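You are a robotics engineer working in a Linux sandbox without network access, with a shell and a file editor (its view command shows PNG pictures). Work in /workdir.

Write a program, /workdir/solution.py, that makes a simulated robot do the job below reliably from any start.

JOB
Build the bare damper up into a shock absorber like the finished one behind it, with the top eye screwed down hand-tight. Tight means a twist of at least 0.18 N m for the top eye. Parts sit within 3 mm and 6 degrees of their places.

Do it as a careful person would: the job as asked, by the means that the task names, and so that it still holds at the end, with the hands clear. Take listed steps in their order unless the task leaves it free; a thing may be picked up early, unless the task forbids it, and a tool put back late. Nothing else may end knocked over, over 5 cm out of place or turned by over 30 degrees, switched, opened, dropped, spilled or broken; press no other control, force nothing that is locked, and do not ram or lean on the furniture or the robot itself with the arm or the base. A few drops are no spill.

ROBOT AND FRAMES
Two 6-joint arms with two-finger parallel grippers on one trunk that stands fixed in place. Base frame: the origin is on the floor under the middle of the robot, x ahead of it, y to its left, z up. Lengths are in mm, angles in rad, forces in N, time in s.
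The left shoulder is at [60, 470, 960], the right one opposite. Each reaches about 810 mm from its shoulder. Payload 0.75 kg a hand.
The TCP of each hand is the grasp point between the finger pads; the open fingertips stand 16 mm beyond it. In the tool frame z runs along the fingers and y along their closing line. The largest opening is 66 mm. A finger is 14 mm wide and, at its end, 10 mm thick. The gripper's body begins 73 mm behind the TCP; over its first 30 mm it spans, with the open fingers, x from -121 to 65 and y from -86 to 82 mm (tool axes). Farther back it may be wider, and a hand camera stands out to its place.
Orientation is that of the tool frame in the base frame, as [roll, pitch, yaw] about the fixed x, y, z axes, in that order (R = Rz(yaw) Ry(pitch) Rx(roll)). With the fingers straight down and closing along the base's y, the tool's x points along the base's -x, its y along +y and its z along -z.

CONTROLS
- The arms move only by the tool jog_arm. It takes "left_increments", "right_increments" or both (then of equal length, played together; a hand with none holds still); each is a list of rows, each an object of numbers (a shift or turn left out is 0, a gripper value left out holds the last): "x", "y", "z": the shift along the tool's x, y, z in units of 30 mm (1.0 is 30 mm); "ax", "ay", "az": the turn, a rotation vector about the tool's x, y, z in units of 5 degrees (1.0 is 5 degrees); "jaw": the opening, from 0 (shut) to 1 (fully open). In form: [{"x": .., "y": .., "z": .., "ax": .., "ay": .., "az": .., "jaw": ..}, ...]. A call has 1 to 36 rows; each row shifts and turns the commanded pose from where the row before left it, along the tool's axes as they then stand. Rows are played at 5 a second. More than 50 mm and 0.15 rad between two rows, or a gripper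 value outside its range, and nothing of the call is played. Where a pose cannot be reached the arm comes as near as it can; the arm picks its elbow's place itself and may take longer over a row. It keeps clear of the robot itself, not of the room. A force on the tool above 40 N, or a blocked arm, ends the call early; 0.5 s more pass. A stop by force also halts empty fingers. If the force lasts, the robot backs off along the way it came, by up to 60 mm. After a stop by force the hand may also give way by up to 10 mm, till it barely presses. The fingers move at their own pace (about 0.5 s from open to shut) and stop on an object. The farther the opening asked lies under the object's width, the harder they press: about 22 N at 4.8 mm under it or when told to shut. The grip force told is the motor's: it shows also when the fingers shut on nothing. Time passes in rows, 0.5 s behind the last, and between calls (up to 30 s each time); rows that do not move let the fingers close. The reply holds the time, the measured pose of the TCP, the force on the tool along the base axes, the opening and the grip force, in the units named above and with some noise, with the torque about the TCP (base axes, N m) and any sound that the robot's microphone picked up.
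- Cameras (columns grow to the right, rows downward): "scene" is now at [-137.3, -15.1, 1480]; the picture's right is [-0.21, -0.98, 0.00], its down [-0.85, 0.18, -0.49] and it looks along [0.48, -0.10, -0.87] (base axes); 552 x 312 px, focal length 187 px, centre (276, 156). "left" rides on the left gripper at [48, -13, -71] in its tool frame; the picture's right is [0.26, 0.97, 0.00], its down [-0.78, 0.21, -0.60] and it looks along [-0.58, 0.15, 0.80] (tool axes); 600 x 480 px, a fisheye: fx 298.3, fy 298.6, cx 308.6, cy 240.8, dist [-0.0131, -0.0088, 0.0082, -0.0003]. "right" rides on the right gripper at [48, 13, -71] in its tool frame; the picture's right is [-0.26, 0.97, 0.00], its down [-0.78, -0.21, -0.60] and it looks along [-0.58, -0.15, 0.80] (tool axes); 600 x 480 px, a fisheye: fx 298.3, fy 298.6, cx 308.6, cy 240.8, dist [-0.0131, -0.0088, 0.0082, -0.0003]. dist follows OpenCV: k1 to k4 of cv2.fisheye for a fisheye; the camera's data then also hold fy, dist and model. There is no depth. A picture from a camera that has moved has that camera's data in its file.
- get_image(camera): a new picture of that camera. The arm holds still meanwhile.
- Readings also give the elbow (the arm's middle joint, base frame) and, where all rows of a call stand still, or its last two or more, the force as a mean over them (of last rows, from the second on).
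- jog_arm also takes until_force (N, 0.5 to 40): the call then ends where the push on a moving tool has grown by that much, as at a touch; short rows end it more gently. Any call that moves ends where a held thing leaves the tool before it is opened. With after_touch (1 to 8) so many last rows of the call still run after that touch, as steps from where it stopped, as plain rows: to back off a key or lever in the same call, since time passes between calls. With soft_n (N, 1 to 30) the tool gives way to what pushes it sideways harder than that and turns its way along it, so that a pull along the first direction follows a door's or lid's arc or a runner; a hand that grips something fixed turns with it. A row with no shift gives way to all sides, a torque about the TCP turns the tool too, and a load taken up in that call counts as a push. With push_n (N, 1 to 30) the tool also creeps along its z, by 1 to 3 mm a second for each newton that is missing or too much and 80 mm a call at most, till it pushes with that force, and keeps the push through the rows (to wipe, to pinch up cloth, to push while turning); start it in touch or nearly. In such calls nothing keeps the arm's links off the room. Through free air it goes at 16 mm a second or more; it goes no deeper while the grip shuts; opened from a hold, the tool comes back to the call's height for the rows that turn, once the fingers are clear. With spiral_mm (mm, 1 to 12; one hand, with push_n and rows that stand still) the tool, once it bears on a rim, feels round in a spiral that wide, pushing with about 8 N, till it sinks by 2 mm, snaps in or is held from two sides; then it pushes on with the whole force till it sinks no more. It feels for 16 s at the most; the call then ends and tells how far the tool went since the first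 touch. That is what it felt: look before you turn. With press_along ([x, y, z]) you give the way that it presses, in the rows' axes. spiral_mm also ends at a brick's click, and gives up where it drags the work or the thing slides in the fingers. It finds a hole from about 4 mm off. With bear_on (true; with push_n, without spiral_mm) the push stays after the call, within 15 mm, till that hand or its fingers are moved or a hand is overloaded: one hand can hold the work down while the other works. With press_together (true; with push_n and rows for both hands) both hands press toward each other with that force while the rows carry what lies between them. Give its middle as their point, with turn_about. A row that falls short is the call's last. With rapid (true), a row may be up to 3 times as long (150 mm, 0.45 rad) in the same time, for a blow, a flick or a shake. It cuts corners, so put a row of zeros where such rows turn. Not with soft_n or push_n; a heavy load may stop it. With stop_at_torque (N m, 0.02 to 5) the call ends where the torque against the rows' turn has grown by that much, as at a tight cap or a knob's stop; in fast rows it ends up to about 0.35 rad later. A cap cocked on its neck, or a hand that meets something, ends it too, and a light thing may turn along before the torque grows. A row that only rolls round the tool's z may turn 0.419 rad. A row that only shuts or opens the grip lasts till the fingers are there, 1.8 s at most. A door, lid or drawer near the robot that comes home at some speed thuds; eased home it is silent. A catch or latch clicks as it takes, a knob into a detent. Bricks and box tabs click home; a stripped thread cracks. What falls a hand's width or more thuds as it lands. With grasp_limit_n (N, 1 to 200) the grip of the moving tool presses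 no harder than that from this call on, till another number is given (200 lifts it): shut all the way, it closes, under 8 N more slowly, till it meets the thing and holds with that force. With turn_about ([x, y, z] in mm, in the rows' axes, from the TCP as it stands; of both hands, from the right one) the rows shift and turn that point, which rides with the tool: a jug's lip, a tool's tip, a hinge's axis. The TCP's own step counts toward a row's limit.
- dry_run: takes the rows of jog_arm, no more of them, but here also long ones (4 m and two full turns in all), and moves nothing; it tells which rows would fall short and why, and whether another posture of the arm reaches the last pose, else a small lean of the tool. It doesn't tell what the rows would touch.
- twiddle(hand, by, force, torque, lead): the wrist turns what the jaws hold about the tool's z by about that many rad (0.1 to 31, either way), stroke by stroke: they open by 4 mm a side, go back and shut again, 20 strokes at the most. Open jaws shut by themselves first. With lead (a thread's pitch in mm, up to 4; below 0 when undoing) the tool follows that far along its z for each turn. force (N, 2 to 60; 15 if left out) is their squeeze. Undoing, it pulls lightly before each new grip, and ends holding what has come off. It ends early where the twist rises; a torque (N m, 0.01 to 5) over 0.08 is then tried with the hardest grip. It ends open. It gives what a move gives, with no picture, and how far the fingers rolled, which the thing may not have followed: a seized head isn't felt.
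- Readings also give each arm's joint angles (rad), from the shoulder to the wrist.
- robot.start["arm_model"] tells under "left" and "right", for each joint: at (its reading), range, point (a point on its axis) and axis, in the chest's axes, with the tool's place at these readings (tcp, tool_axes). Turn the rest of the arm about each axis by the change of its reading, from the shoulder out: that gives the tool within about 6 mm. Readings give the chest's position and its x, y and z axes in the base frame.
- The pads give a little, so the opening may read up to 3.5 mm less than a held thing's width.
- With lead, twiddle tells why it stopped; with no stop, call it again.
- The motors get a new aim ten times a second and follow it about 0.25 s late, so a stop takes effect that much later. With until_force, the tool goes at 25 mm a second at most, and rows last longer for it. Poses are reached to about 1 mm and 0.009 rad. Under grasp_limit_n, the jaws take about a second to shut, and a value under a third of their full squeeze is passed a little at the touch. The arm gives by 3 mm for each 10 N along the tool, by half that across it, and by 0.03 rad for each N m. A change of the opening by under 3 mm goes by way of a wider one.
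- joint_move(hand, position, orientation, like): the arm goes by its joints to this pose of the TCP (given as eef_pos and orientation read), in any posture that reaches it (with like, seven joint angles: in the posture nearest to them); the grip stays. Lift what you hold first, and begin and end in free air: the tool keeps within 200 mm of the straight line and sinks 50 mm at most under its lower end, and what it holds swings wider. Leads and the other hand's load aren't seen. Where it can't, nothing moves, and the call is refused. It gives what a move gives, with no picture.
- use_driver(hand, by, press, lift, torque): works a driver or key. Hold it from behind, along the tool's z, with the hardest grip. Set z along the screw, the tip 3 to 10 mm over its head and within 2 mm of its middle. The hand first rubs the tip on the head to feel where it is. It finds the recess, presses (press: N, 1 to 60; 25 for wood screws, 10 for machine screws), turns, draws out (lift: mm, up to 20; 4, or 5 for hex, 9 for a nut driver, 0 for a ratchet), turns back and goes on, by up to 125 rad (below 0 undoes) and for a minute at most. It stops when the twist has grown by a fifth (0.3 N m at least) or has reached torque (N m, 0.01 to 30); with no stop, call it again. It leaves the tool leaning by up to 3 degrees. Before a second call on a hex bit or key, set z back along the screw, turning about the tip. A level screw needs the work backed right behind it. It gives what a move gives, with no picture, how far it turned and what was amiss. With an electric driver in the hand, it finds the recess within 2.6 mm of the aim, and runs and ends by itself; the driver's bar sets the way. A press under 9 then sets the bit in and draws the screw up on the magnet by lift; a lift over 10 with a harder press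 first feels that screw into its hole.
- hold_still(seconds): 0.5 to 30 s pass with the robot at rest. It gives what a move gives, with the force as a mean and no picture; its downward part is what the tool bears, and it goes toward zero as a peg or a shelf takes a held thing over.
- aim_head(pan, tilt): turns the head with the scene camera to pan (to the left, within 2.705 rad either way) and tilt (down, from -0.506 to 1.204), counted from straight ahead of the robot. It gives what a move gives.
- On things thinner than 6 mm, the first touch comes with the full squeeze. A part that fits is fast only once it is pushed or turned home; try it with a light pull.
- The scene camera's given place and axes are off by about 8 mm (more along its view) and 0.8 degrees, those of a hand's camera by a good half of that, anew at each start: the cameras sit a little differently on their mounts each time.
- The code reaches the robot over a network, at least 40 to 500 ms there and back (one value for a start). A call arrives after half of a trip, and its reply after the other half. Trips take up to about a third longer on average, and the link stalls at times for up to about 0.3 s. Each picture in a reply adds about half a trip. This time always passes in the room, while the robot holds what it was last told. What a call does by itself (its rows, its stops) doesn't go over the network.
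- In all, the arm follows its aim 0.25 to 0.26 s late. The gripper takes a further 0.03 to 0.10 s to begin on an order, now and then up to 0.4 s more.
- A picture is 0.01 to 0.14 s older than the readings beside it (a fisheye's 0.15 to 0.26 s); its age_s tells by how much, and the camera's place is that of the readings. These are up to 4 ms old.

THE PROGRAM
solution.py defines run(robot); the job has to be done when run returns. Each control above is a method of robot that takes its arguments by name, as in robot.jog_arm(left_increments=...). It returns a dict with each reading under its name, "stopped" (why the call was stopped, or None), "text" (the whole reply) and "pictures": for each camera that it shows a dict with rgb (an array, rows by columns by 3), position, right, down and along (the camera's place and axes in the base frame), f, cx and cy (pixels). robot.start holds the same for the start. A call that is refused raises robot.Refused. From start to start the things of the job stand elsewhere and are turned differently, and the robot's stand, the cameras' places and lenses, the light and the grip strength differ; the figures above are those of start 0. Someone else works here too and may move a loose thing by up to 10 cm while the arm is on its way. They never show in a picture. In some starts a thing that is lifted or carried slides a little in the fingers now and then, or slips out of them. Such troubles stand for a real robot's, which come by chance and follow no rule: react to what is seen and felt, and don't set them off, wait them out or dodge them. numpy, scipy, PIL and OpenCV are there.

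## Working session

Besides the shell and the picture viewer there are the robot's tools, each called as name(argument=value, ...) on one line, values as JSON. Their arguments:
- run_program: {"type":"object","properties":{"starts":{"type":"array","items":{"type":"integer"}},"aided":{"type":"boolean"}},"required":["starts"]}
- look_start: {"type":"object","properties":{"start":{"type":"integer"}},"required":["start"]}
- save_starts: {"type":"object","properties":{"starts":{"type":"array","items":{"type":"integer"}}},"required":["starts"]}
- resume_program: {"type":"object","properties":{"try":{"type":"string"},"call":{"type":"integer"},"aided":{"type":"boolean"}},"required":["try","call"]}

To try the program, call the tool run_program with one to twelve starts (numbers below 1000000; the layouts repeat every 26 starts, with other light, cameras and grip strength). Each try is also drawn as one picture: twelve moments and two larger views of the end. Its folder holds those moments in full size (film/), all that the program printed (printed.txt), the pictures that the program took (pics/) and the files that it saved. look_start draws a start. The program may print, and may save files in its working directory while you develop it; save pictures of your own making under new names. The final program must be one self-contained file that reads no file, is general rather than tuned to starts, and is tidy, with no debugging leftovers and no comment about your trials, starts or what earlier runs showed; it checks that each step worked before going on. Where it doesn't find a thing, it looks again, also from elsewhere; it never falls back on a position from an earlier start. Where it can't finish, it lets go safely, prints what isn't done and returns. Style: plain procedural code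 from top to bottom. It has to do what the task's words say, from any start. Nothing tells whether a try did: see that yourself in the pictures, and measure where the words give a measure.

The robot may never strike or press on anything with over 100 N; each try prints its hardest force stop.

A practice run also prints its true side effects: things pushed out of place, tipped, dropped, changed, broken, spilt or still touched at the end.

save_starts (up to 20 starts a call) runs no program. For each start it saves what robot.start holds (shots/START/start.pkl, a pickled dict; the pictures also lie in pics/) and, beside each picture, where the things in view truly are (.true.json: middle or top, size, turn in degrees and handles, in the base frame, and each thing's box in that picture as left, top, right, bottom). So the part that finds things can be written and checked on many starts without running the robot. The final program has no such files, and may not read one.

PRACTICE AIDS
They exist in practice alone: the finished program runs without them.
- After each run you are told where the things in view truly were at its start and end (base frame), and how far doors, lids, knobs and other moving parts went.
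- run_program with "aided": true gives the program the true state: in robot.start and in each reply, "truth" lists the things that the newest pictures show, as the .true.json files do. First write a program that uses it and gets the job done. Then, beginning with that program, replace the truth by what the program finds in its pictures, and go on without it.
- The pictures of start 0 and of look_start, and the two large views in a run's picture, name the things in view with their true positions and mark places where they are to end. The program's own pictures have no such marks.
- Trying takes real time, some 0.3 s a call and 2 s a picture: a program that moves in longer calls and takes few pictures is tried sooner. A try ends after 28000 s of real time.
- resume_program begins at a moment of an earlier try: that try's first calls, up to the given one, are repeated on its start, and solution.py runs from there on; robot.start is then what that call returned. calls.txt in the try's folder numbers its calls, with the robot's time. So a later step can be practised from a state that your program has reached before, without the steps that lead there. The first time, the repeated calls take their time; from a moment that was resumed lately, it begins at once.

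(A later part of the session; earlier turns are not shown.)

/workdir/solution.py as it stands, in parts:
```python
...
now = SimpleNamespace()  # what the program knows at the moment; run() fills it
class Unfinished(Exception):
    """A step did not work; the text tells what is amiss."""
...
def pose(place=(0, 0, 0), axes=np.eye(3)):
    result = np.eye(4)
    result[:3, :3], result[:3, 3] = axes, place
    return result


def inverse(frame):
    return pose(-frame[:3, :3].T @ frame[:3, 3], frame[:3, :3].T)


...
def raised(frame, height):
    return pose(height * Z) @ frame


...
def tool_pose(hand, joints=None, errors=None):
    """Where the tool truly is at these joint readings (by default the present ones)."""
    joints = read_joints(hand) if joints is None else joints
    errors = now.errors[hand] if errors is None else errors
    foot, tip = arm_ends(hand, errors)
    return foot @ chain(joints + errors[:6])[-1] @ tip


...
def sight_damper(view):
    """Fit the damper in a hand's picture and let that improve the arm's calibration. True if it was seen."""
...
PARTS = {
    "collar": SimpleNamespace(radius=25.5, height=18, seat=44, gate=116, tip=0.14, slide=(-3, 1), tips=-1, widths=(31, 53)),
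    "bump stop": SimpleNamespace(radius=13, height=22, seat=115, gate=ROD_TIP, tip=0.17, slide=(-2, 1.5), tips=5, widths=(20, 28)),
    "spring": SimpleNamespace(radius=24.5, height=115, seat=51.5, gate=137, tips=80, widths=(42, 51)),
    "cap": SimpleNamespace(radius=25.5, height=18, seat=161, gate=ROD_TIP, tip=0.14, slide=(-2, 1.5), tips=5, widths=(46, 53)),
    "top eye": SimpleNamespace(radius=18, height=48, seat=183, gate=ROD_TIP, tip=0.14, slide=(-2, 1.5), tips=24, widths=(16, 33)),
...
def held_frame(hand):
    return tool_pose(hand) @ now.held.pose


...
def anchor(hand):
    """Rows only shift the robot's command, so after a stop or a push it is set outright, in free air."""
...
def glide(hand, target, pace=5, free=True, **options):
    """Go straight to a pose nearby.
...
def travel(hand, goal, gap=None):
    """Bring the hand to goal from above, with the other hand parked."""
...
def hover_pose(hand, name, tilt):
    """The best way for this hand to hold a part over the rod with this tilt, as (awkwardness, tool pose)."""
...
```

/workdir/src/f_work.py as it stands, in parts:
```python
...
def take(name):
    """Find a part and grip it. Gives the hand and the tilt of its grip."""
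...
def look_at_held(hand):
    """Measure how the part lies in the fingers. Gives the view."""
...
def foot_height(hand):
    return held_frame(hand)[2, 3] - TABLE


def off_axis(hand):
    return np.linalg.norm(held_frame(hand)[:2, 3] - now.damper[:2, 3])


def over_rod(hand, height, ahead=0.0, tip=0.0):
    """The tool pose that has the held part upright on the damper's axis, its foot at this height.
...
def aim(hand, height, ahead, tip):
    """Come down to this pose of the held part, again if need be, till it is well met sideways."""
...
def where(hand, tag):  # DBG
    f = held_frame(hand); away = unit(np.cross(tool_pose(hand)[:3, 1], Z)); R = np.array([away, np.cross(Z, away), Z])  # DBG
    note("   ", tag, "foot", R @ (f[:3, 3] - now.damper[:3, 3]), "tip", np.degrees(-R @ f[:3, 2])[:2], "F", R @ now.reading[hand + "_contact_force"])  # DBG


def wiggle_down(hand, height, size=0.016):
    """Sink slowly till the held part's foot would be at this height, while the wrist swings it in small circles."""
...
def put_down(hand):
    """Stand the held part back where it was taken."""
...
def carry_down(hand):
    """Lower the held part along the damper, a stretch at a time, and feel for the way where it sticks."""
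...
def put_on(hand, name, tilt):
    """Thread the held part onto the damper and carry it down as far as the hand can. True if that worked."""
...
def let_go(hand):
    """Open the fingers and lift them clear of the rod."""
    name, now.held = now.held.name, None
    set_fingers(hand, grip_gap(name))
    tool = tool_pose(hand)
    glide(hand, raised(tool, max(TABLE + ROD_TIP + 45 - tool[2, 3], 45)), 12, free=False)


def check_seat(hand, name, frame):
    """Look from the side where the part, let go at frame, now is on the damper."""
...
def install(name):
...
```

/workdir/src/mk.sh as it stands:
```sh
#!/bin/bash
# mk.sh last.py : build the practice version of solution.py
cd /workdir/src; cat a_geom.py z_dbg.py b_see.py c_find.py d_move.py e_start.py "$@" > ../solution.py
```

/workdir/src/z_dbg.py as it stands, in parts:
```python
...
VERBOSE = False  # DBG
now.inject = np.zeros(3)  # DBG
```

```bash
cd /workdir/src; cat f_work.py g_screw.py p_lib.py p_run.py p_scr.py
```

```text
# ---------------------------------------------------------------- taking a part

def find_again(name):
    """Look for a part around where it was last seen, from more and more places and with both hands."""
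    place = np.r_[now.last_seen.get(name, now.damper[:3, 3])[:2], TABLE]
    views = []
    for slant, distance, swing, span in ((0.4, 330, 0, 150), (0.55, 330, 0.9, 220), (0.55, 330, -0.9, 380)):
        for hand in sorted(SIDE, key=lambda hand: np.linalg.norm(place - shoulder(hand))):
            travel(hand, viewpoint(hand, place, slant, distance, swing), 66)
            views.append(look(hand))
            sight_damper(views[-1])
            frame = locate(name, views, place, span)
            if frame is not None:
                now.loose[name] = frame
                return
    raise Unfinished(f"the {name} is not to be seen")


def forget(name):
    now.last_seen[name] = now.loose.pop(name)[:3, 3]


def look_closely(hand, name):
    """Correct the pose of a loose part from just above it. False if it, or one beside it, is not where it was."""
    view, before = look(hand), dict(now.loose)
    for other, frame in before.items():
        near = np.linalg.norm(frame[:2, 3] - before[name][:2, 3]) < 150
        if other == name or near and in_sight(view, frame, other) > 0.9:
            found, score = fit_part(other, [view], frame, HEADINGS[other] if other == "spring" else (0,))
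            note("close look", other, twist_of(inverse(frame) @ found) * DEG, score)  # DBG
            if score < (0.45 if other == name else 0.25):
                forget(other)
            elif other == name:
                now.loose[name] = pose(found[:3, 3], turn(bearing(found[:, 0]) * Z))
    return len(now.loose) == len(before)


def pick(hand, name, tilt, tool):
    """Grip a loose part. True if the hand then holds it."""
    part, heading = PARTS[name], bearing(-tool[:, 0])
    turned = heading - bearing(now.loose[name][:, 0])
    travel(hand, raised(tool, part.height - part.tips + 45), grip_gap(name))
    for height in (part.height - part.tips + 8, 6):
        if not look_closely(hand, name):
            return False
        if name == "top eye":
            heading = bearing(now.loose[name][:, 0]) + turned
        tool = holding_pose(name, now.loose[name][:3, 3], tilt, heading)
        glide(hand, raised(tool, height))
    glide(hand, tool, 3, free=False)
    set_fingers(hand, 0)
    note("gripped", name, opening(hand), now.reading[hand + "_gripper_force"])  # DBG
    if not holds(hand, name):
        set_fingers(hand, grip_gap(name))
        return False
    now.held = SimpleNamespace(name=name, taken_at=tool_pose(hand), stood_at=now.loose.pop(name))
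    now.held.pose = inverse(now.held.taken_at) @ now.held.stood_at
    now.held.pose[1, 3] = 0
    return True


def take(name):
    """Find a part and grip it. Gives the hand and the tilt of its grip."""
    for _ in range(6):
        for other in PARTS:
            if other not in now.loose and other not in now.fitted:
                find_again(other)
        plans = [plan for plan in direct_plans(name, now.loose[name]) if plan[0] < np.inf]
        if not plans:
            raise Unfinished(f"no hand gets at the {name}")
        cost, hand, tilt, tool = plans[0]
        note("=== plan", name, cost, hand, np.degrees(tilt), np.degrees(bearing(-tool[:, 0])))  # DBG
        if pick(hand, name, tilt, tool):
            return hand, tilt
    raise Unfinished(f"the fingers do not get hold of the {name}")


def look_at_held(hand):
    """Measure how the part lies in the fingers. Gives the view."""
    name, before = now.held.name, now.held.pose
    view = look(hand)
    tool = view["pose"] @ inverse(now.mount[hand])
    pad, to_part = carry(inverse(before), 9 * Z), before[:3, :3].T
    spread = [np.r_[to_part @ shift, 0, 0, 0] for shift in np.diag([3, 0.7, 3])]
    spread += [np.r_[np.cross(pad, to_part @ swing), to_part @ swing] for swing in np.diag([0.015, 0.08, 0.015])]
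    spread += [np.r_[0, 0, 0, 0, 0, 0.15 if name == "spring" else 0.02]]
    guesses = [tool @ pose(9 * Z, turn(swing * Y)) @ pose(-9 * Z) @ before for swing in (0, 0.2, -0.2)]
    found, score, _ = best_fit([view], SHAPES[name], guesses, np.array(spread).T, (10, 7, 5, 3, 2, 1.5, 1, 0.8))
    overlay(view, SHAPES[name], found)  # DBG
    note("in hand", name, twist_of(inverse(before) @ inverse(tool) @ found) * DEG, (inverse(tool) @ found)[:3, 3], score, opening(hand))  # DBG
    if score > 0.35:
        now.held.pose = inverse(tool) @ found
    view["screens"] = placed(tool @ now.held.pose, post(PARTS[name].radius + 1, 0, PARTS[name].height, "core"))
    return view


# ---------------------------------------------------------------- putting a part on

def foot_height(hand):
    return held_frame(hand)[2, 3] - TABLE


def off_axis(hand):
    return np.linalg.norm(held_frame(hand)[:2, 3] - now.damper[:2, 3])


def over_rod(hand, height, ahead=0.0, tip=0.0):
    """The tool pose that has the held part upright on the damper's axis, its foot at this height.

    ahead shifts the part away from the wrist, and tip lifts its far side.
    """
    axes, across = held_frame(hand)[:3, :3], tool_pose(hand)[:3, 1]
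    away = unit(np.cross(across, Z))
    foot = now.damper[:3, 3] + height * Z + ahead * away + now.inject
    tipped = turn(tip * np.cross(away, Z)) @ turn(np.cross(axes[:, 2], Z)) @ axes
    return leaned(hand, pose(foot, tipped) @ inverse(now.held.pose), foot)


def press_down(hand, force, **options):
    """Push the held part straight down with this force."""
    down = tool_pose(hand)[:3, :3].T @ -Z
    jog(hand, [row()] * 5, push_n=force, press_along=down.tolist(), **options)
    note("pressed", held_frame(hand)[:3, 3] - now.damper[:3, 3], now.reading[hand + "_contact_force"])  # DBG


def lowest_foot(hand):
    """How far down the held part can be carried before it is seated or the rod would meet the gripper."""
    rod = pillars()[3:4]
    heights = np.arange(PARTS[now.held.name].seat, ROD_TIP, 2)
    return next(height for height in heights if clearance(carry(over_rod(hand, height), HAND_BULK), rod) > 5)


def aim(hand, height, ahead, tip):
    """Come down to this pose of the held part, again if need be, till it is well met sideways."""
    for tolerance in (1.0, 1.4, 2):
        glide(hand, over_rod(hand, height + 10, ahead, tip))
        target = over_rod(hand, height, ahead, tip)
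        glide(hand, target)
        miss = (held_frame(hand) - target @ now.held.pose)[:2, 3]
        note("aimed", miss)  # DBG
        if abs(miss @ target[:2, 1]) < tolerance and np.linalg.norm(miss) < tolerance + 0.8:
            return


def where(hand, tag):  # DBG
    f = held_frame(hand); away = unit(np.cross(tool_pose(hand)[:3, 1], Z)); R = np.array([away, np.cross(Z, away), Z])  # DBG
    note("   ", tag, "foot", R @ (f[:3, 3] - now.damper[:3, 3]), "tip", np.degrees(-R @ f[:3, 2])[:2], "F", R @ now.reading[hand + "_contact_force"])  # DBG


def wiggle_down(hand, height, size=0.016):
    """Sink slowly till the held part's foot would be at this height, while the wrist swings it in small circles."""
    start, end = now.command[hand], joints_for(hand, over_rod(hand, height))
    end += now.command[hand] - read_joints(hand)
    shares = np.linspace(0, 1, 35)[1:]
    phases, sizes = np.arange(len(shares)) * np.pi / 3, size * np.minimum(np.minimum(shares, 1 - shares) * 8, 1)
    postures = start + shares[:, None] * (end - start)
    postures[:, 3:5] += sizes[:, None] * np.column_stack([np.cos(phases), np.sin(phases)])
    follow(hand, list(postures), 25)


def enter(hand, name, size=0.016):
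    """Work the held part over the edge that it has to pass. True if it went in."""
    part = PARTS[name]
    aim(hand, part.gate + 3, 0, 0)
    where(hand, "aim")  # DBG
    wiggle_down(hand, part.gate - 9, size)
    where(hand, "wiggled")  # DBG
    look_at_held(hand)
    where(hand, "seen")  # DBG
    return foot_height(hand) < part.gate - 4.5 and off_axis(hand) < 3.5 and held_frame(hand)[2, 2] > np.cos(0.12)


def put_down(hand):
    """Stand the held part back where it was taken."""
    held = now.held
    travel(hand, raised(held.taken_at, 20))
    glide(hand, raised(held.taken_at, -2), 3, free=False)
    now.held, now.loose[held.name] = None, held.stood_at
    set_fingers(hand, grip_gap(held.name))


def carry_down(hand):
    """Lower the held part along the damper, a stretch at a time, and feel for the way where it sticks."""
    goal = lowest_foot(hand)
    while foot_height(hand) > goal + 4.5:
        before = foot_height(hand)
        aimed = max(before - 22, goal - 2)
        glide(hand, over_rod(hand, aimed), 4, free=False)
        where(hand, "down")  # DBG
        if foot_height(hand) > aimed + 7:
            press_down(hand, 6, spiral_mm=4)
            look_at_held(hand)
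            where(hand, "felt")  # DBG
            if foot_height(hand) > before - 3:
                return False
    return True


def put_on(hand, name, tilt):
    """Thread the held part onto the damper and carry it down as far as the hand can. True if that worked."""
    travel(hand, hover_pose(hand, name, tilt)[1])
    sight_damper(look_at_held(hand))
    for _ in range(6):
        if (name == "spring" or enter(hand, name)) and carry_down(hand):
            return True
        glide(hand, raised(tool_pose(hand), PARTS[name].gate + 16 - foot_height(hand)), free=False)
        if now.adrift[hand]:
            anchor(hand)
        sight_damper(look_at_held(hand))
    return False


def let_go(hand):
    """Open the fingers and lift them clear of the rod."""
    name, now.held = now.held.name, None
    set_fingers(hand, grip_gap(name))
    tool = tool_pose(hand)
    glide(hand, raised(tool, max(TABLE + ROD_TIP + 45 - tool[2, 3], 45)), 12, free=False)


def check_seat(hand, name, frame):
    """Look from the side where the part, let go at frame, now is on the damper."""
    part = PARTS[name]
    now.fitted[name] = pose(part.seat * Z, now.damper[:3, :3].T @ frame[:3, :3])
    travel(hand, viewpoint(hand, now.damper[:3, 3] + (part.seat / 2 + 50) * Z, 0.85, 200), 66)
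    seat = now.damper @ now.fitted.pop(name)
    view = look(hand)
    view["screens"] = placed(seat, post(part.radius + 1, 0, part.height, "core"))
    sight_damper(view)
    view["screens"] = placed(now.damper, DAMPER)
    guesses = [seat @ pose(axes=turn(heading * Z)) for heading in (HEADINGS[name] if name == "spring" else (0,))]
    found, score, _ = best_fit([view], SHAPES[name], guesses, np.diag([0.7, 0.7, 4, 0.02, 0.02, 0.25]))
    overlay(view, SHAPES[name], found)  # DBG
    note("seat", name, twist_of(inverse(now.damper) @ found) * DEG, score)  # DBG
    now.fitted[name] = inverse(now.damper) @ found


def install(name):
    hand, tilt = take(name)
    if not put_on(hand, name, tilt):
        raise Unfinished(f"the {name} does not go onto the damper")
    frame = held_frame(hand)
    let_go(hand)
    check_seat(hand, name, frame)


# ---------------------------------------------------------------- screwing the top eye down

def around_eye(hand, heading, height):
    """The tool pose with the fingers upright round the top eye's ring, which stands with its foot at height."""
    foot = now.damper[:3, 3] + height * Z
    return leaned(hand, holding_pose("top eye", foot, 0, heading), foot + 32 * Z)


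def roll(hand, angle, step, **options):
    """Turn the wrist alone. True if it went all the way."""
    count = int(abs(angle) / step) + 1
    now.command[hand] = now.command[hand] + [0, 0, 0, 0, 0, angle]
    return jog(hand, [row(np.r_[0, 0, 0, 0, 0, angle / count])] * count, **options)




def say(hand, tag):
    r = now.reading; t = tool_pose(hand)
    note(tag, "tool", t[:3, 3] - now.damper[:3, 3], "lean", np.degrees(t[:2, 2]), "q5 %.2f" % read_joints(hand)[5], "F", r[hand + "_contact_force"], "T", r[hand + "_torque"], "w", opening(hand), r[hand + "_gripper_force"], r["stopped"], extras(r))

def place_joints(hand, joints):
    end = pose(shoulder(hand)) @ chain(joints)[-1]
    now.reading = now.robot.joint_move(hand=hand, position=end[:3, 3].tolist(), orientation=Rotation.from_matrix(end[:3, :3]).as_euler("xyz").tolist(), like=list(now.reading[hand + "_joint angles"]))
    now.command[hand] = joints
    note("joint_move", ((read_joints(hand) - joints) * 1000).round().astype(int))

def screw_test():
    hand = min(SIDE, key=lambda hand: np.linalg.norm(now.damper[:3, 3] - shoulder(hand) - now.errors[hand][6:9]))
    eye = now.damper @ now.fitted["top eye"]
    heading = min(bearing(eye[:, 0]) + np.array([0, np.pi]), key=lambda h: abs(joints_for(hand, around_eye(hand, h, 183))[5] + 1))
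    travel(hand, around_eye(hand, heading, 183 + 35), 56)
    glide(hand, around_eye(hand, heading, 183 + 12))
    look(hand)
    for k in range(12):
        glide(hand, around_eye(hand, heading, 183), 3)
        set_fingers(hand, 0); say(hand, "shut")
        if not holds(hand, "top eye"): break
        ran = roll(hand, 1.6 - read_joints(hand)[5], 0.2, stop_at_torque=0.25, **({"push_n": 4} if k < 2 else {}))
        say(hand, "turn")
        look(hand)
        if not ran: break
        heading = bearing(-tool_pose(hand)[:, 0]) + np.pi
        set_fingers(hand, 56)
        roll(hand, -np.pi, 0.4)
        glide(hand, around_eye(hand, heading, 183 + 8), free=False)
    checkpoint("tight")
    for k in range(10):
        jog(hand, [row(np.r_[0, 0, 0, 0, 0, 0.03])] + [row()] * 2)
        say(hand, "more")
    look(hand)

def run(robot):
    begin(robot)
    try:
        survey()
        for name in PARTS:
            checkpoint(name)
            install(name)
        checkpoint("screw")
        screw_test()
    finally:
        dump()
def screw_test():
    hand = min(SIDE, key=lambda hand: np.linalg.norm(now.damper[:3, 3] - shoulder(hand) - now.errors[hand][6:9]))
    eye = now.damper @ now.fitted["top eye"]
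    heading = min(bearing(eye[:, 0]) + np.array([0, np.pi]), key=lambda h: abs(joints_for(hand, around_eye(hand, h, 183))[5] + 1))
    travel(hand, around_eye(hand, heading, 183 + 35), 56)
    glide(hand, around_eye(hand, heading, 183 + 12))
    look(hand)
    for k in range(12):
        glide(hand, around_eye(hand, heading, 183), 3)
        set_fingers(hand, 0); say(hand, "shut")
        if not holds(hand, "top eye"): break
        ran = roll(hand, 1.6 - read_joints(hand)[5], 0.2, stop_at_torque=0.25, **({"push_n": 4} if k < 2 else {}))
        say(hand, "turn")
        look(hand)
        if not ran: break
        heading = bearing(-tool_pose(hand)[:, 0]) + np.pi
        set_fingers(hand, 56)
        roll(hand, -np.pi, 0.4)
        glide(hand, around_eye(hand, heading, 183 + 8), free=False)
    checkpoint("tight")
    for k in range(10):
        jog(hand, [row(np.r_[0, 0, 0, 0, 0, 0.03])] + [row()] * 2)
        say(hand, "more")
    look(hand)
```

```bash
cd /workdir; ls runs; cat dev/f_work_tiltslide.py | sed -n '/^def enter/,/^def put_down/p'; cat src/p_ins.py; cat dev/vw.py; cat runs/017_start10/calls.txt | tail -50
```

```text
003_start1
004_start1
005_start1
006_start0
006_start10
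006_start11
006_start12
006_start2
006_start3
006_start4
006_start5
006_start6
006_start7
006_start8
006_start9
007_start1
007_start20
007_start5
007_start8
008_start20
009_start1
010_start5
011_start2
012_start2
013_start2
014_start2
015_start2
016_start3
017_start10
018_start10
019_start10
020_start10
def enter(hand, name):
    """Work the held part over the edge that it has to pass. True if it went in.

    It lands tipped and a little short, slides across till its low side hooks on, and straightens as it sinks.
    """
    part = PARTS[name]
    short, beyond = part.slide
    aim(hand, part.gate + 6, short, part.tip)
    where(hand, "aim")  # DBG
    glide(hand, over_rod(hand, part.gate - 3, short, part.tip), 2, free=False)
    where(hand, "land")  # DBG
    glide(hand, over_rod(hand, part.gate - 5, beyond, part.tip), 0.7, free=False)
    where(hand, "slide")  # DBG
    glide(hand, over_rod(hand, part.gate - 11), 1, free=False)
    where(hand, "straight")  # DBG
    look_at_held(hand)
    where(hand, "seen")  # DBG
    return foot_height(hand) < part.gate - 5 and off_axis(hand) < 3.5 and held_frame(hand)[2, 2] > np.cos(0.16)


def carry_down(hand):
    """Lower the held part along the damper, a stretch at a time, and feel for the way where it sticks."""
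    goal = lowest_foot(hand)
    while foot_height(hand) > goal + 4.5:
        before = foot_height(hand)
        aimed = max(before - 22, goal - 2)
        glide(hand, over_rod(hand, aimed), 4, free=False)
        where(hand, "down")  # DBG
        if foot_height(hand) > aimed + 7:
            press_down(hand, 6, spiral_mm=4)
            look_at_held(hand)
            where(hand, "felt")  # DBG
            if foot_height(hand) > before - 3:
                return False
    return True


def put_on(hand, name, tilt):
    """Thread the held part onto the damper and carry it down as far as the hand can. True if that worked."""
    travel(hand, hover_pose(hand, name, tilt)[1])
    sight_damper(look_at_held(hand))
    for _ in range(6):
        if (name == "spring" or enter(hand, name)) and carry_down(hand):
            return True
        glide(hand, raised(tool_pose(hand), PARTS[name].gate + 16 - foot_height(hand)), free=False)
        if now.adrift[hand]:
            anchor(hand)
        sight_damper(look_at_held(hand))
    return False


def let_go(hand):
    """Open the fingers and lift them clear of the rod."""
    name, now.held = now.held.name, None
    set_fingers(hand, grip_gap(name))
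    tool = tool_pose(hand)
    glide(hand, raised(tool, max(TABLE + ROD_TIP + 45 - tool[2, 3], 45)), 12, free=False)


def check_seat(hand, name, frame):
    """Look from the side where the part, let go at frame, now is on the damper."""
    part = PARTS[name]
    now.fitted[name] = pose(part.seat * Z, now.damper[:3, :3].T @ frame[:3, :3])
    travel(hand, viewpoint(hand, now.damper[:3, 3] + (part.seat / 2 + 50) * Z, 0.85, 200), 66)
    seat = now.damper @ now.fitted.pop(name)
    view = look(hand)
    view["screens"] = placed(seat, post(part.radius + 1, 0, part.height, "core"))
    sight_damper(view)
    view["screens"] = placed(now.damper, DAMPER)
    guesses = [seat @ pose(axes=turn(heading * Z)) for heading in (HEADINGS[name] if name == "spring" else (0,))]
    found, score, _ = best_fit([view], SHAPES[name], guesses, np.diag([0.7, 0.7, 4, 0.02, 0.02, 0.25]))
    overlay(view, SHAPES[name], found)  # DBG
    note("seat", name, twist_of(inverse(now.damper) @ found) * DEG, score)  # DBG
    now.fitted[name] = inverse(now.damper) @ found


def install(name):
    hand, tilt = take(name)
    if not put_on(hand, name, tilt):
        raise Unfinished(f"the {name} does not go onto the damper")
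    frame = held_frame(hand)
    let_go(hand)
    check_seat(hand, name, frame)


def run(robot):
    restore(robot, "/workdir/runs/017_start10/state_collar.pkl"); WATCH[0] = "collar"
    try:
        name = "collar"
        for k in range(12):
            if not now.held:
                hand, tilt = take(name); first = now.held.pose
                travel(hand, hover_pose(hand, name, tilt)[1])
                sight_damper(look_at_held(hand))
                glide(hand, over_rod(hand, 135), 8)
                sight_damper(look_at_held(hand))
            a = k * 2.4; now.inject = 1.3 * np.array([np.cos(a), np.sin(a), 0])
            size = 0.016 if k < 8 else 0
            note("TRIAL", name, k, size, enter(hand, name, size))
            now.inject = np.zeros(3)
            glide(hand, raised(tool_pose(hand), PARTS[name].gate + 16 - foot_height(hand)), free=False)
            if now.held.pose[:3, 2] @ first[:3, 2] < np.cos(0.17): put_down(hand)
    finally:
        dump()
import pickle,sys,cv2,numpy as np
sys.path.insert(0,'/workdir/dev'); from mont import mont
V=pickle.load(open(f'/workdir/runs/{sys.argv[1]}/views.pkl','rb')); ims=[]
for n in map(int,sys.argv[2].split(',')):
    v=V[n]; im=cv2.resize(v['rgb'],None,fx=2,fy=2,interpolation=cv2.INTER_CUBIC)
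    if len(sys.argv)<4 or sys.argv[3]!='0':
      for P in v['marks']:
        for u in P: cv2.circle(im,(int((u[0]*2+.5)*16),int((u[1]*2+.5)*16)),12,(0,255,0),-1,cv2.LINE_AA,4)
    if v.get('hand'): im=im[::-1,::-1].copy()
    im=cv2.resize(im,(800,640),interpolation=cv2.INTER_AREA); cv2.putText(im,str(n),(10,30),0,1,(255,255,0),2); ims.append(im)
mont(ims,2 if len(ims)<5 else 3)
73 230.4 s get_image
74 234.0 s jog_arm
75 234.2 s get_image
76 237.2 s jog_arm
77 239.1 s jog_arm
78 240.3 s jog_arm
79 245.5 s jog_arm
80 245.7 s get_image
81 250.8 s jog_arm
82 253.6 s jog_arm
83 253.8 s get_image
84 257.5 s jog_arm
85 260.2 s jog_arm
86 260.3 s get_image
87 261.7 s jog_arm
88 265.1 s jog_arm
89 269.4 s jog_arm
90 269.6 s get_image
91 278.1 s jog_arm
92 278.2 s get_image
93 281.6 s jog_arm
94 281.8 s get_image
95 283.7 s jog_arm
96 285.4 s jog_arm
97 286.6 s jog_arm
98 294.6 s jog_arm
99 297.8 s jog_arm
100 297.9 s get_image
101 299.9 s jog_arm
102 301.8 s jog_arm
103 304.2 s jog_arm
104 306.6 s jog_arm
105 309.0 s jog_arm
106 309.2 s get_image
107 312.1 s jog_arm
108 315.4 s jog_arm
109 315.5 s get_image
110 316.8 s jog_arm
111 319.5 s jog_arm
112 322.0 s jog_arm
113 322.1 s get_image
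114 330.4 s jog_arm
115 332.2 s jog_arm
116 332.3 s get_image
117 335.7 s jog_arm
118 335.9 s get_image
119 338.4 s jog_arm
120 340.0 s jog_arm
121 341.8 s jog_arm
122 344.2 s jog_arm
```

View /workdir/start0/pics/000_scene.png

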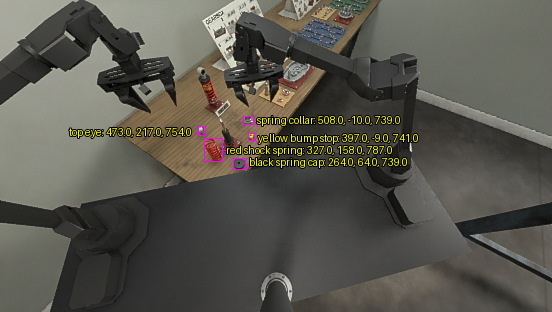

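```bash
cd /workdir/src
python3 - <<'E'
s=open('f_work.py').read()
s=s.replace(" + ahead * away + now.inject"," + ahead * away")
a=s.index("def enter(hand"); b=s.index("def put_down")
s=s[:a]+'''def pivoted(hand):
    """By what angle the part has swung in the fingers since it was taken."""
    taken = inverse(now.held.taken_at) @ now.held.stood_at
    return np.arccos(min(taken[:3, 2] @ now.held.pose[:3, 2], 1))


def enter(hand, name):
    """Work the held part over the edge that it has to pass. True if it went in."""
    part = PARTS[name]
    aim(hand, part.gate + 3, 0, 0)
    where(hand, "aim")  # DBG
    wiggle_down(hand, part.gate - 9)
    where(hand, "wiggled")  # DBG
    look_at_held(hand)
    where(hand, "seen")  # DBG
    return foot_height(hand) < part.gate - 4.5 and off_axis(hand) < 3.5 and held_frame(hand)[2, 2] > np.cos(0.16)


'''+s[b:]
a=s.index("def put_on(hand"); b=s.index("def let_go")
s=s[:a]+'''def put_on(hand, name, tilt):
    """Thread the held part onto the damper and carry it down as far as the hand can. True if that worked."""
    part = PARTS[name]
    travel(hand, hover_pose(hand, name, tilt)[1])
    sight_damper(look_at_held(hand))
    for _ in range(4):
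        if name == "collar":
            glide(hand, over_rod(hand, part.gate + 19), 8)
            sight_damper(look_at_held(hand))
        if (name == "spring" or enter(hand, name)) and carry_down(hand):
            return True
        glide(hand, raised(tool_pose(hand), part.gate + 18 - foot_height(hand)), free=False)
        if now.adrift[hand]:
            anchor(hand)
        sight_damper(look_at_held(hand))
        if pivoted(hand) > 0.17:
            break
    return False


'''+s[b:]
a=s.index("def install(name)")
s=s[:a]+'''def install(name):
    for _ in range(5):
        try:
            hand, tilt = take(name)
            if put_on(hand, name, tilt):
                frame = held_frame(hand)
                let_go(hand)
                check_seat(hand, name, frame)
                return
            put_down(hand)
        except Lost as loss:
            print(loss)
    raise Unfinished(f"the {name} does not go onto the damper")


'''
open('f_work.py','w').write(s)
s=open('z_dbg.py').read()
s=s.replace("now.inject = np.zeros(3)  # DBG\n","")
open('z_dbg.py','w').write(s)
E
./mk.sh f_work.py g_screw.py p_lib.py p_run.py; python3 -c "import ast;ast.parse(open('/workdir/solution.py').read())"
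```

```text
(no output)
```

run_program(starts=[4], aided=true)

```text
start 4: the program ran to its end; ended at 574 s after 208 calls; force stops 0; side effects: sh eye is still touched; picture: runs/021_start4/film.png
truly, at the start (base frame, mm): spring collar middle [329.0, -221.0, 739.0], turned 90.0 degrees; yellow bump stop middle [443.0, -299.0, 741.0], turned -118.0 degrees; red shock spring middle [401.0, -220.0, 787.0], turned -159.0 degrees; black spring cap middle [491.0, -160.0, 739.0], turned 4.0 degrees; top eye middle [299.0, 32.0, 754.0], turned 118.0 degrees; silver gear shaft middle [420.0, -465.0, 777.0], turned 90.0 degrees; small red-sealed bearing middle [335.0, -465.0, 742.0], turned 90.0 degrees; brown gear shaft middle [420.0, -529.0, 777.0], turned 90.0 degrees; shaft block middle [375.0, -497.0, 742.0], turned -90.0 degrees; large red-sealed bearing middle [335.0, -529.0, 744.0], turned 90.0 degrees
truly, at the end (base frame, mm): spring collar middle [381.0, -100.0, 783.0], turned -140.0 degrees; yellow bump stop middle [380.0, -100.0, 856.0], turned 5.0 degrees; red shock spring middle [381.0, -100.0, 839.0], turned -150.0 degrees; black spring cap middle [380.0, -100.0, 900.0], turned 38.0 degrees; top eye middle [380.0, -100.0, 933.0], turned 99.0 degrees; silver gear shaft middle [420.0, -465.0, 777.0], turned 90.0 degrees; small red-sealed bearing middle [335.0, -465.0, 742.0], turned 90.0 degrees; shaft block middle [375.0, -497.0, 742.0], turned -90.0 degrees
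 1.03] q5 1.58 F [5.7, 11.0, -0.8] T [-0.39, 0.35, 0.2] w 20.60 32.90 None {}
527.8   truth [('eye', [380.0, -100.0, 933.0], -44.0, 0)]
527.8 picture 44 right
539.2 shut tool [  3.89  -4.49 226.72] lean [0.79 0.43] q5 -1.54 F [2.2, 3.5, 0.9] T [0.05, -0.3, -0.03] w 20.50 33.20 None {}
545.2 turn tool [ -5.6    3.37 226.13] lean [0.08 1.2 ] q5 1.57 F [3.6, 9.3, 0.2] T [-0.41, 0.21, 0.3] w 20.50 32.90 None {}
545.2   truth [('eye', [380.0, -100.0, 933.0], 137.0, 0)]
545.2 picture 45 right
556.6 shut tool [  4.26  -4.66 227.12] lean [0.63 0.5 ] q5 -1.56 F [9.1, 9.2, 1.8] T [-0.04, 0.14, -0.04] w 20.60 33.70 None {}
558.5   jog right {'stop_at_torque': 0.25} stopped in row 4 (right hand): the torque grew by the amount asked; the commanded pose is now the measured one {}
558.5 turn tool [  1.61  -5.83 226.5 ] lean [ 0.25 -0.18] q5 -1.07 F [-2.7, -2.0, -1.3] T [0.07, -0.03, -0.49] w 20.60 32.60 stopped in row 4 (right hand): the torque grew by the amount asked; the commanded pose is now the measured one {}
558.5   truth [('eye', [380.0, -100.0, 933.0], 108.0, 0)]
558.5 picture 46 right
558.5 checkpoint tight call 197
560.5 more tool [  1.61  -5.83 226.5 ] lean [ 0.25 -0.18] q5 -1.07 F [-0.2, -1.6, 1.1] T [-0.15, 0.09, 0.37] w 20.60 32.90 None {}
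561.9 more tool [  1.62  -5.84 226.5 ] lean [ 0.25 -0.18] q5 -1.05 F [3.9, 4.6, 4.5] T [-0.1, 0.04, 0.48] w 20.60 33.20 None {}
563.3 more tool [  1.72  -5.73 226.21] lean [ 0.29 -0.13] q5 -1.02 F [5.4, 4.4, 5.4] T [-0.11, 0.0, 0.51] w 20.60 32.80 None {}
564.7 more tool [  1.37  -5.41 226.7 ] lean [ 0.33 -0.09] q5 -0.99 F [3.6, 3.7, 2.4] T [0.06, -0.1, 0.59] w 20.60 33.20 None {}
566.2 more tool [  1.38  -5.41 226.7 ] lean [ 0.33 -0.09] q5 -0.96 F [0.7, -0.7, 2.3] T [0.13, -0.08, 0.63] w 20.60 33.50 None {}
567.6 more tool [  1.38  -5.42 226.7 ] lean [ 0.32 -0.09] q5 -0.93 F [0.8, -0.3, 2.2] T [0.08, -0.03, 0.63] w 20.60 33.00 None {}
569.0 more tool [  1.07  -5.79 226.1 ] lean [ 0.25 -0.18] q5 -0.90 F [2.5, 0.1, 1.3] T [0.02, -0.07, 0.68] w 20.70 33.00 None {}
570.4 more tool [  1.07  -5.8  226.1 ] lean [ 0.25 -0.18] q5 -0.87 F [1.4, 0.6, 1.2] T [0.12, 0.09, 0.72] w 20.80 33.50 None {}
571.9 more tool [  0.34  -5.17 226.1 ] lean [ 0.25 -0.18] q5 -0.84 F [2.5, -0.5, 1.1] T [0.14, -0.06, 0.76] w 20.80 32.70 None {}
573.3 more tool [  0.65  -5.43 226.1 ] lean [ 0.33 -0.25] q5 -0.81 F [2.2, 1.8, 2.8] T [0.09, -0.09, 0.77] w 20.90 32.70 None {}
573.3   truth [('eye', [380.0, -100.0, 933.0], 99.0, 0)]
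573.3 picture 47 right
```

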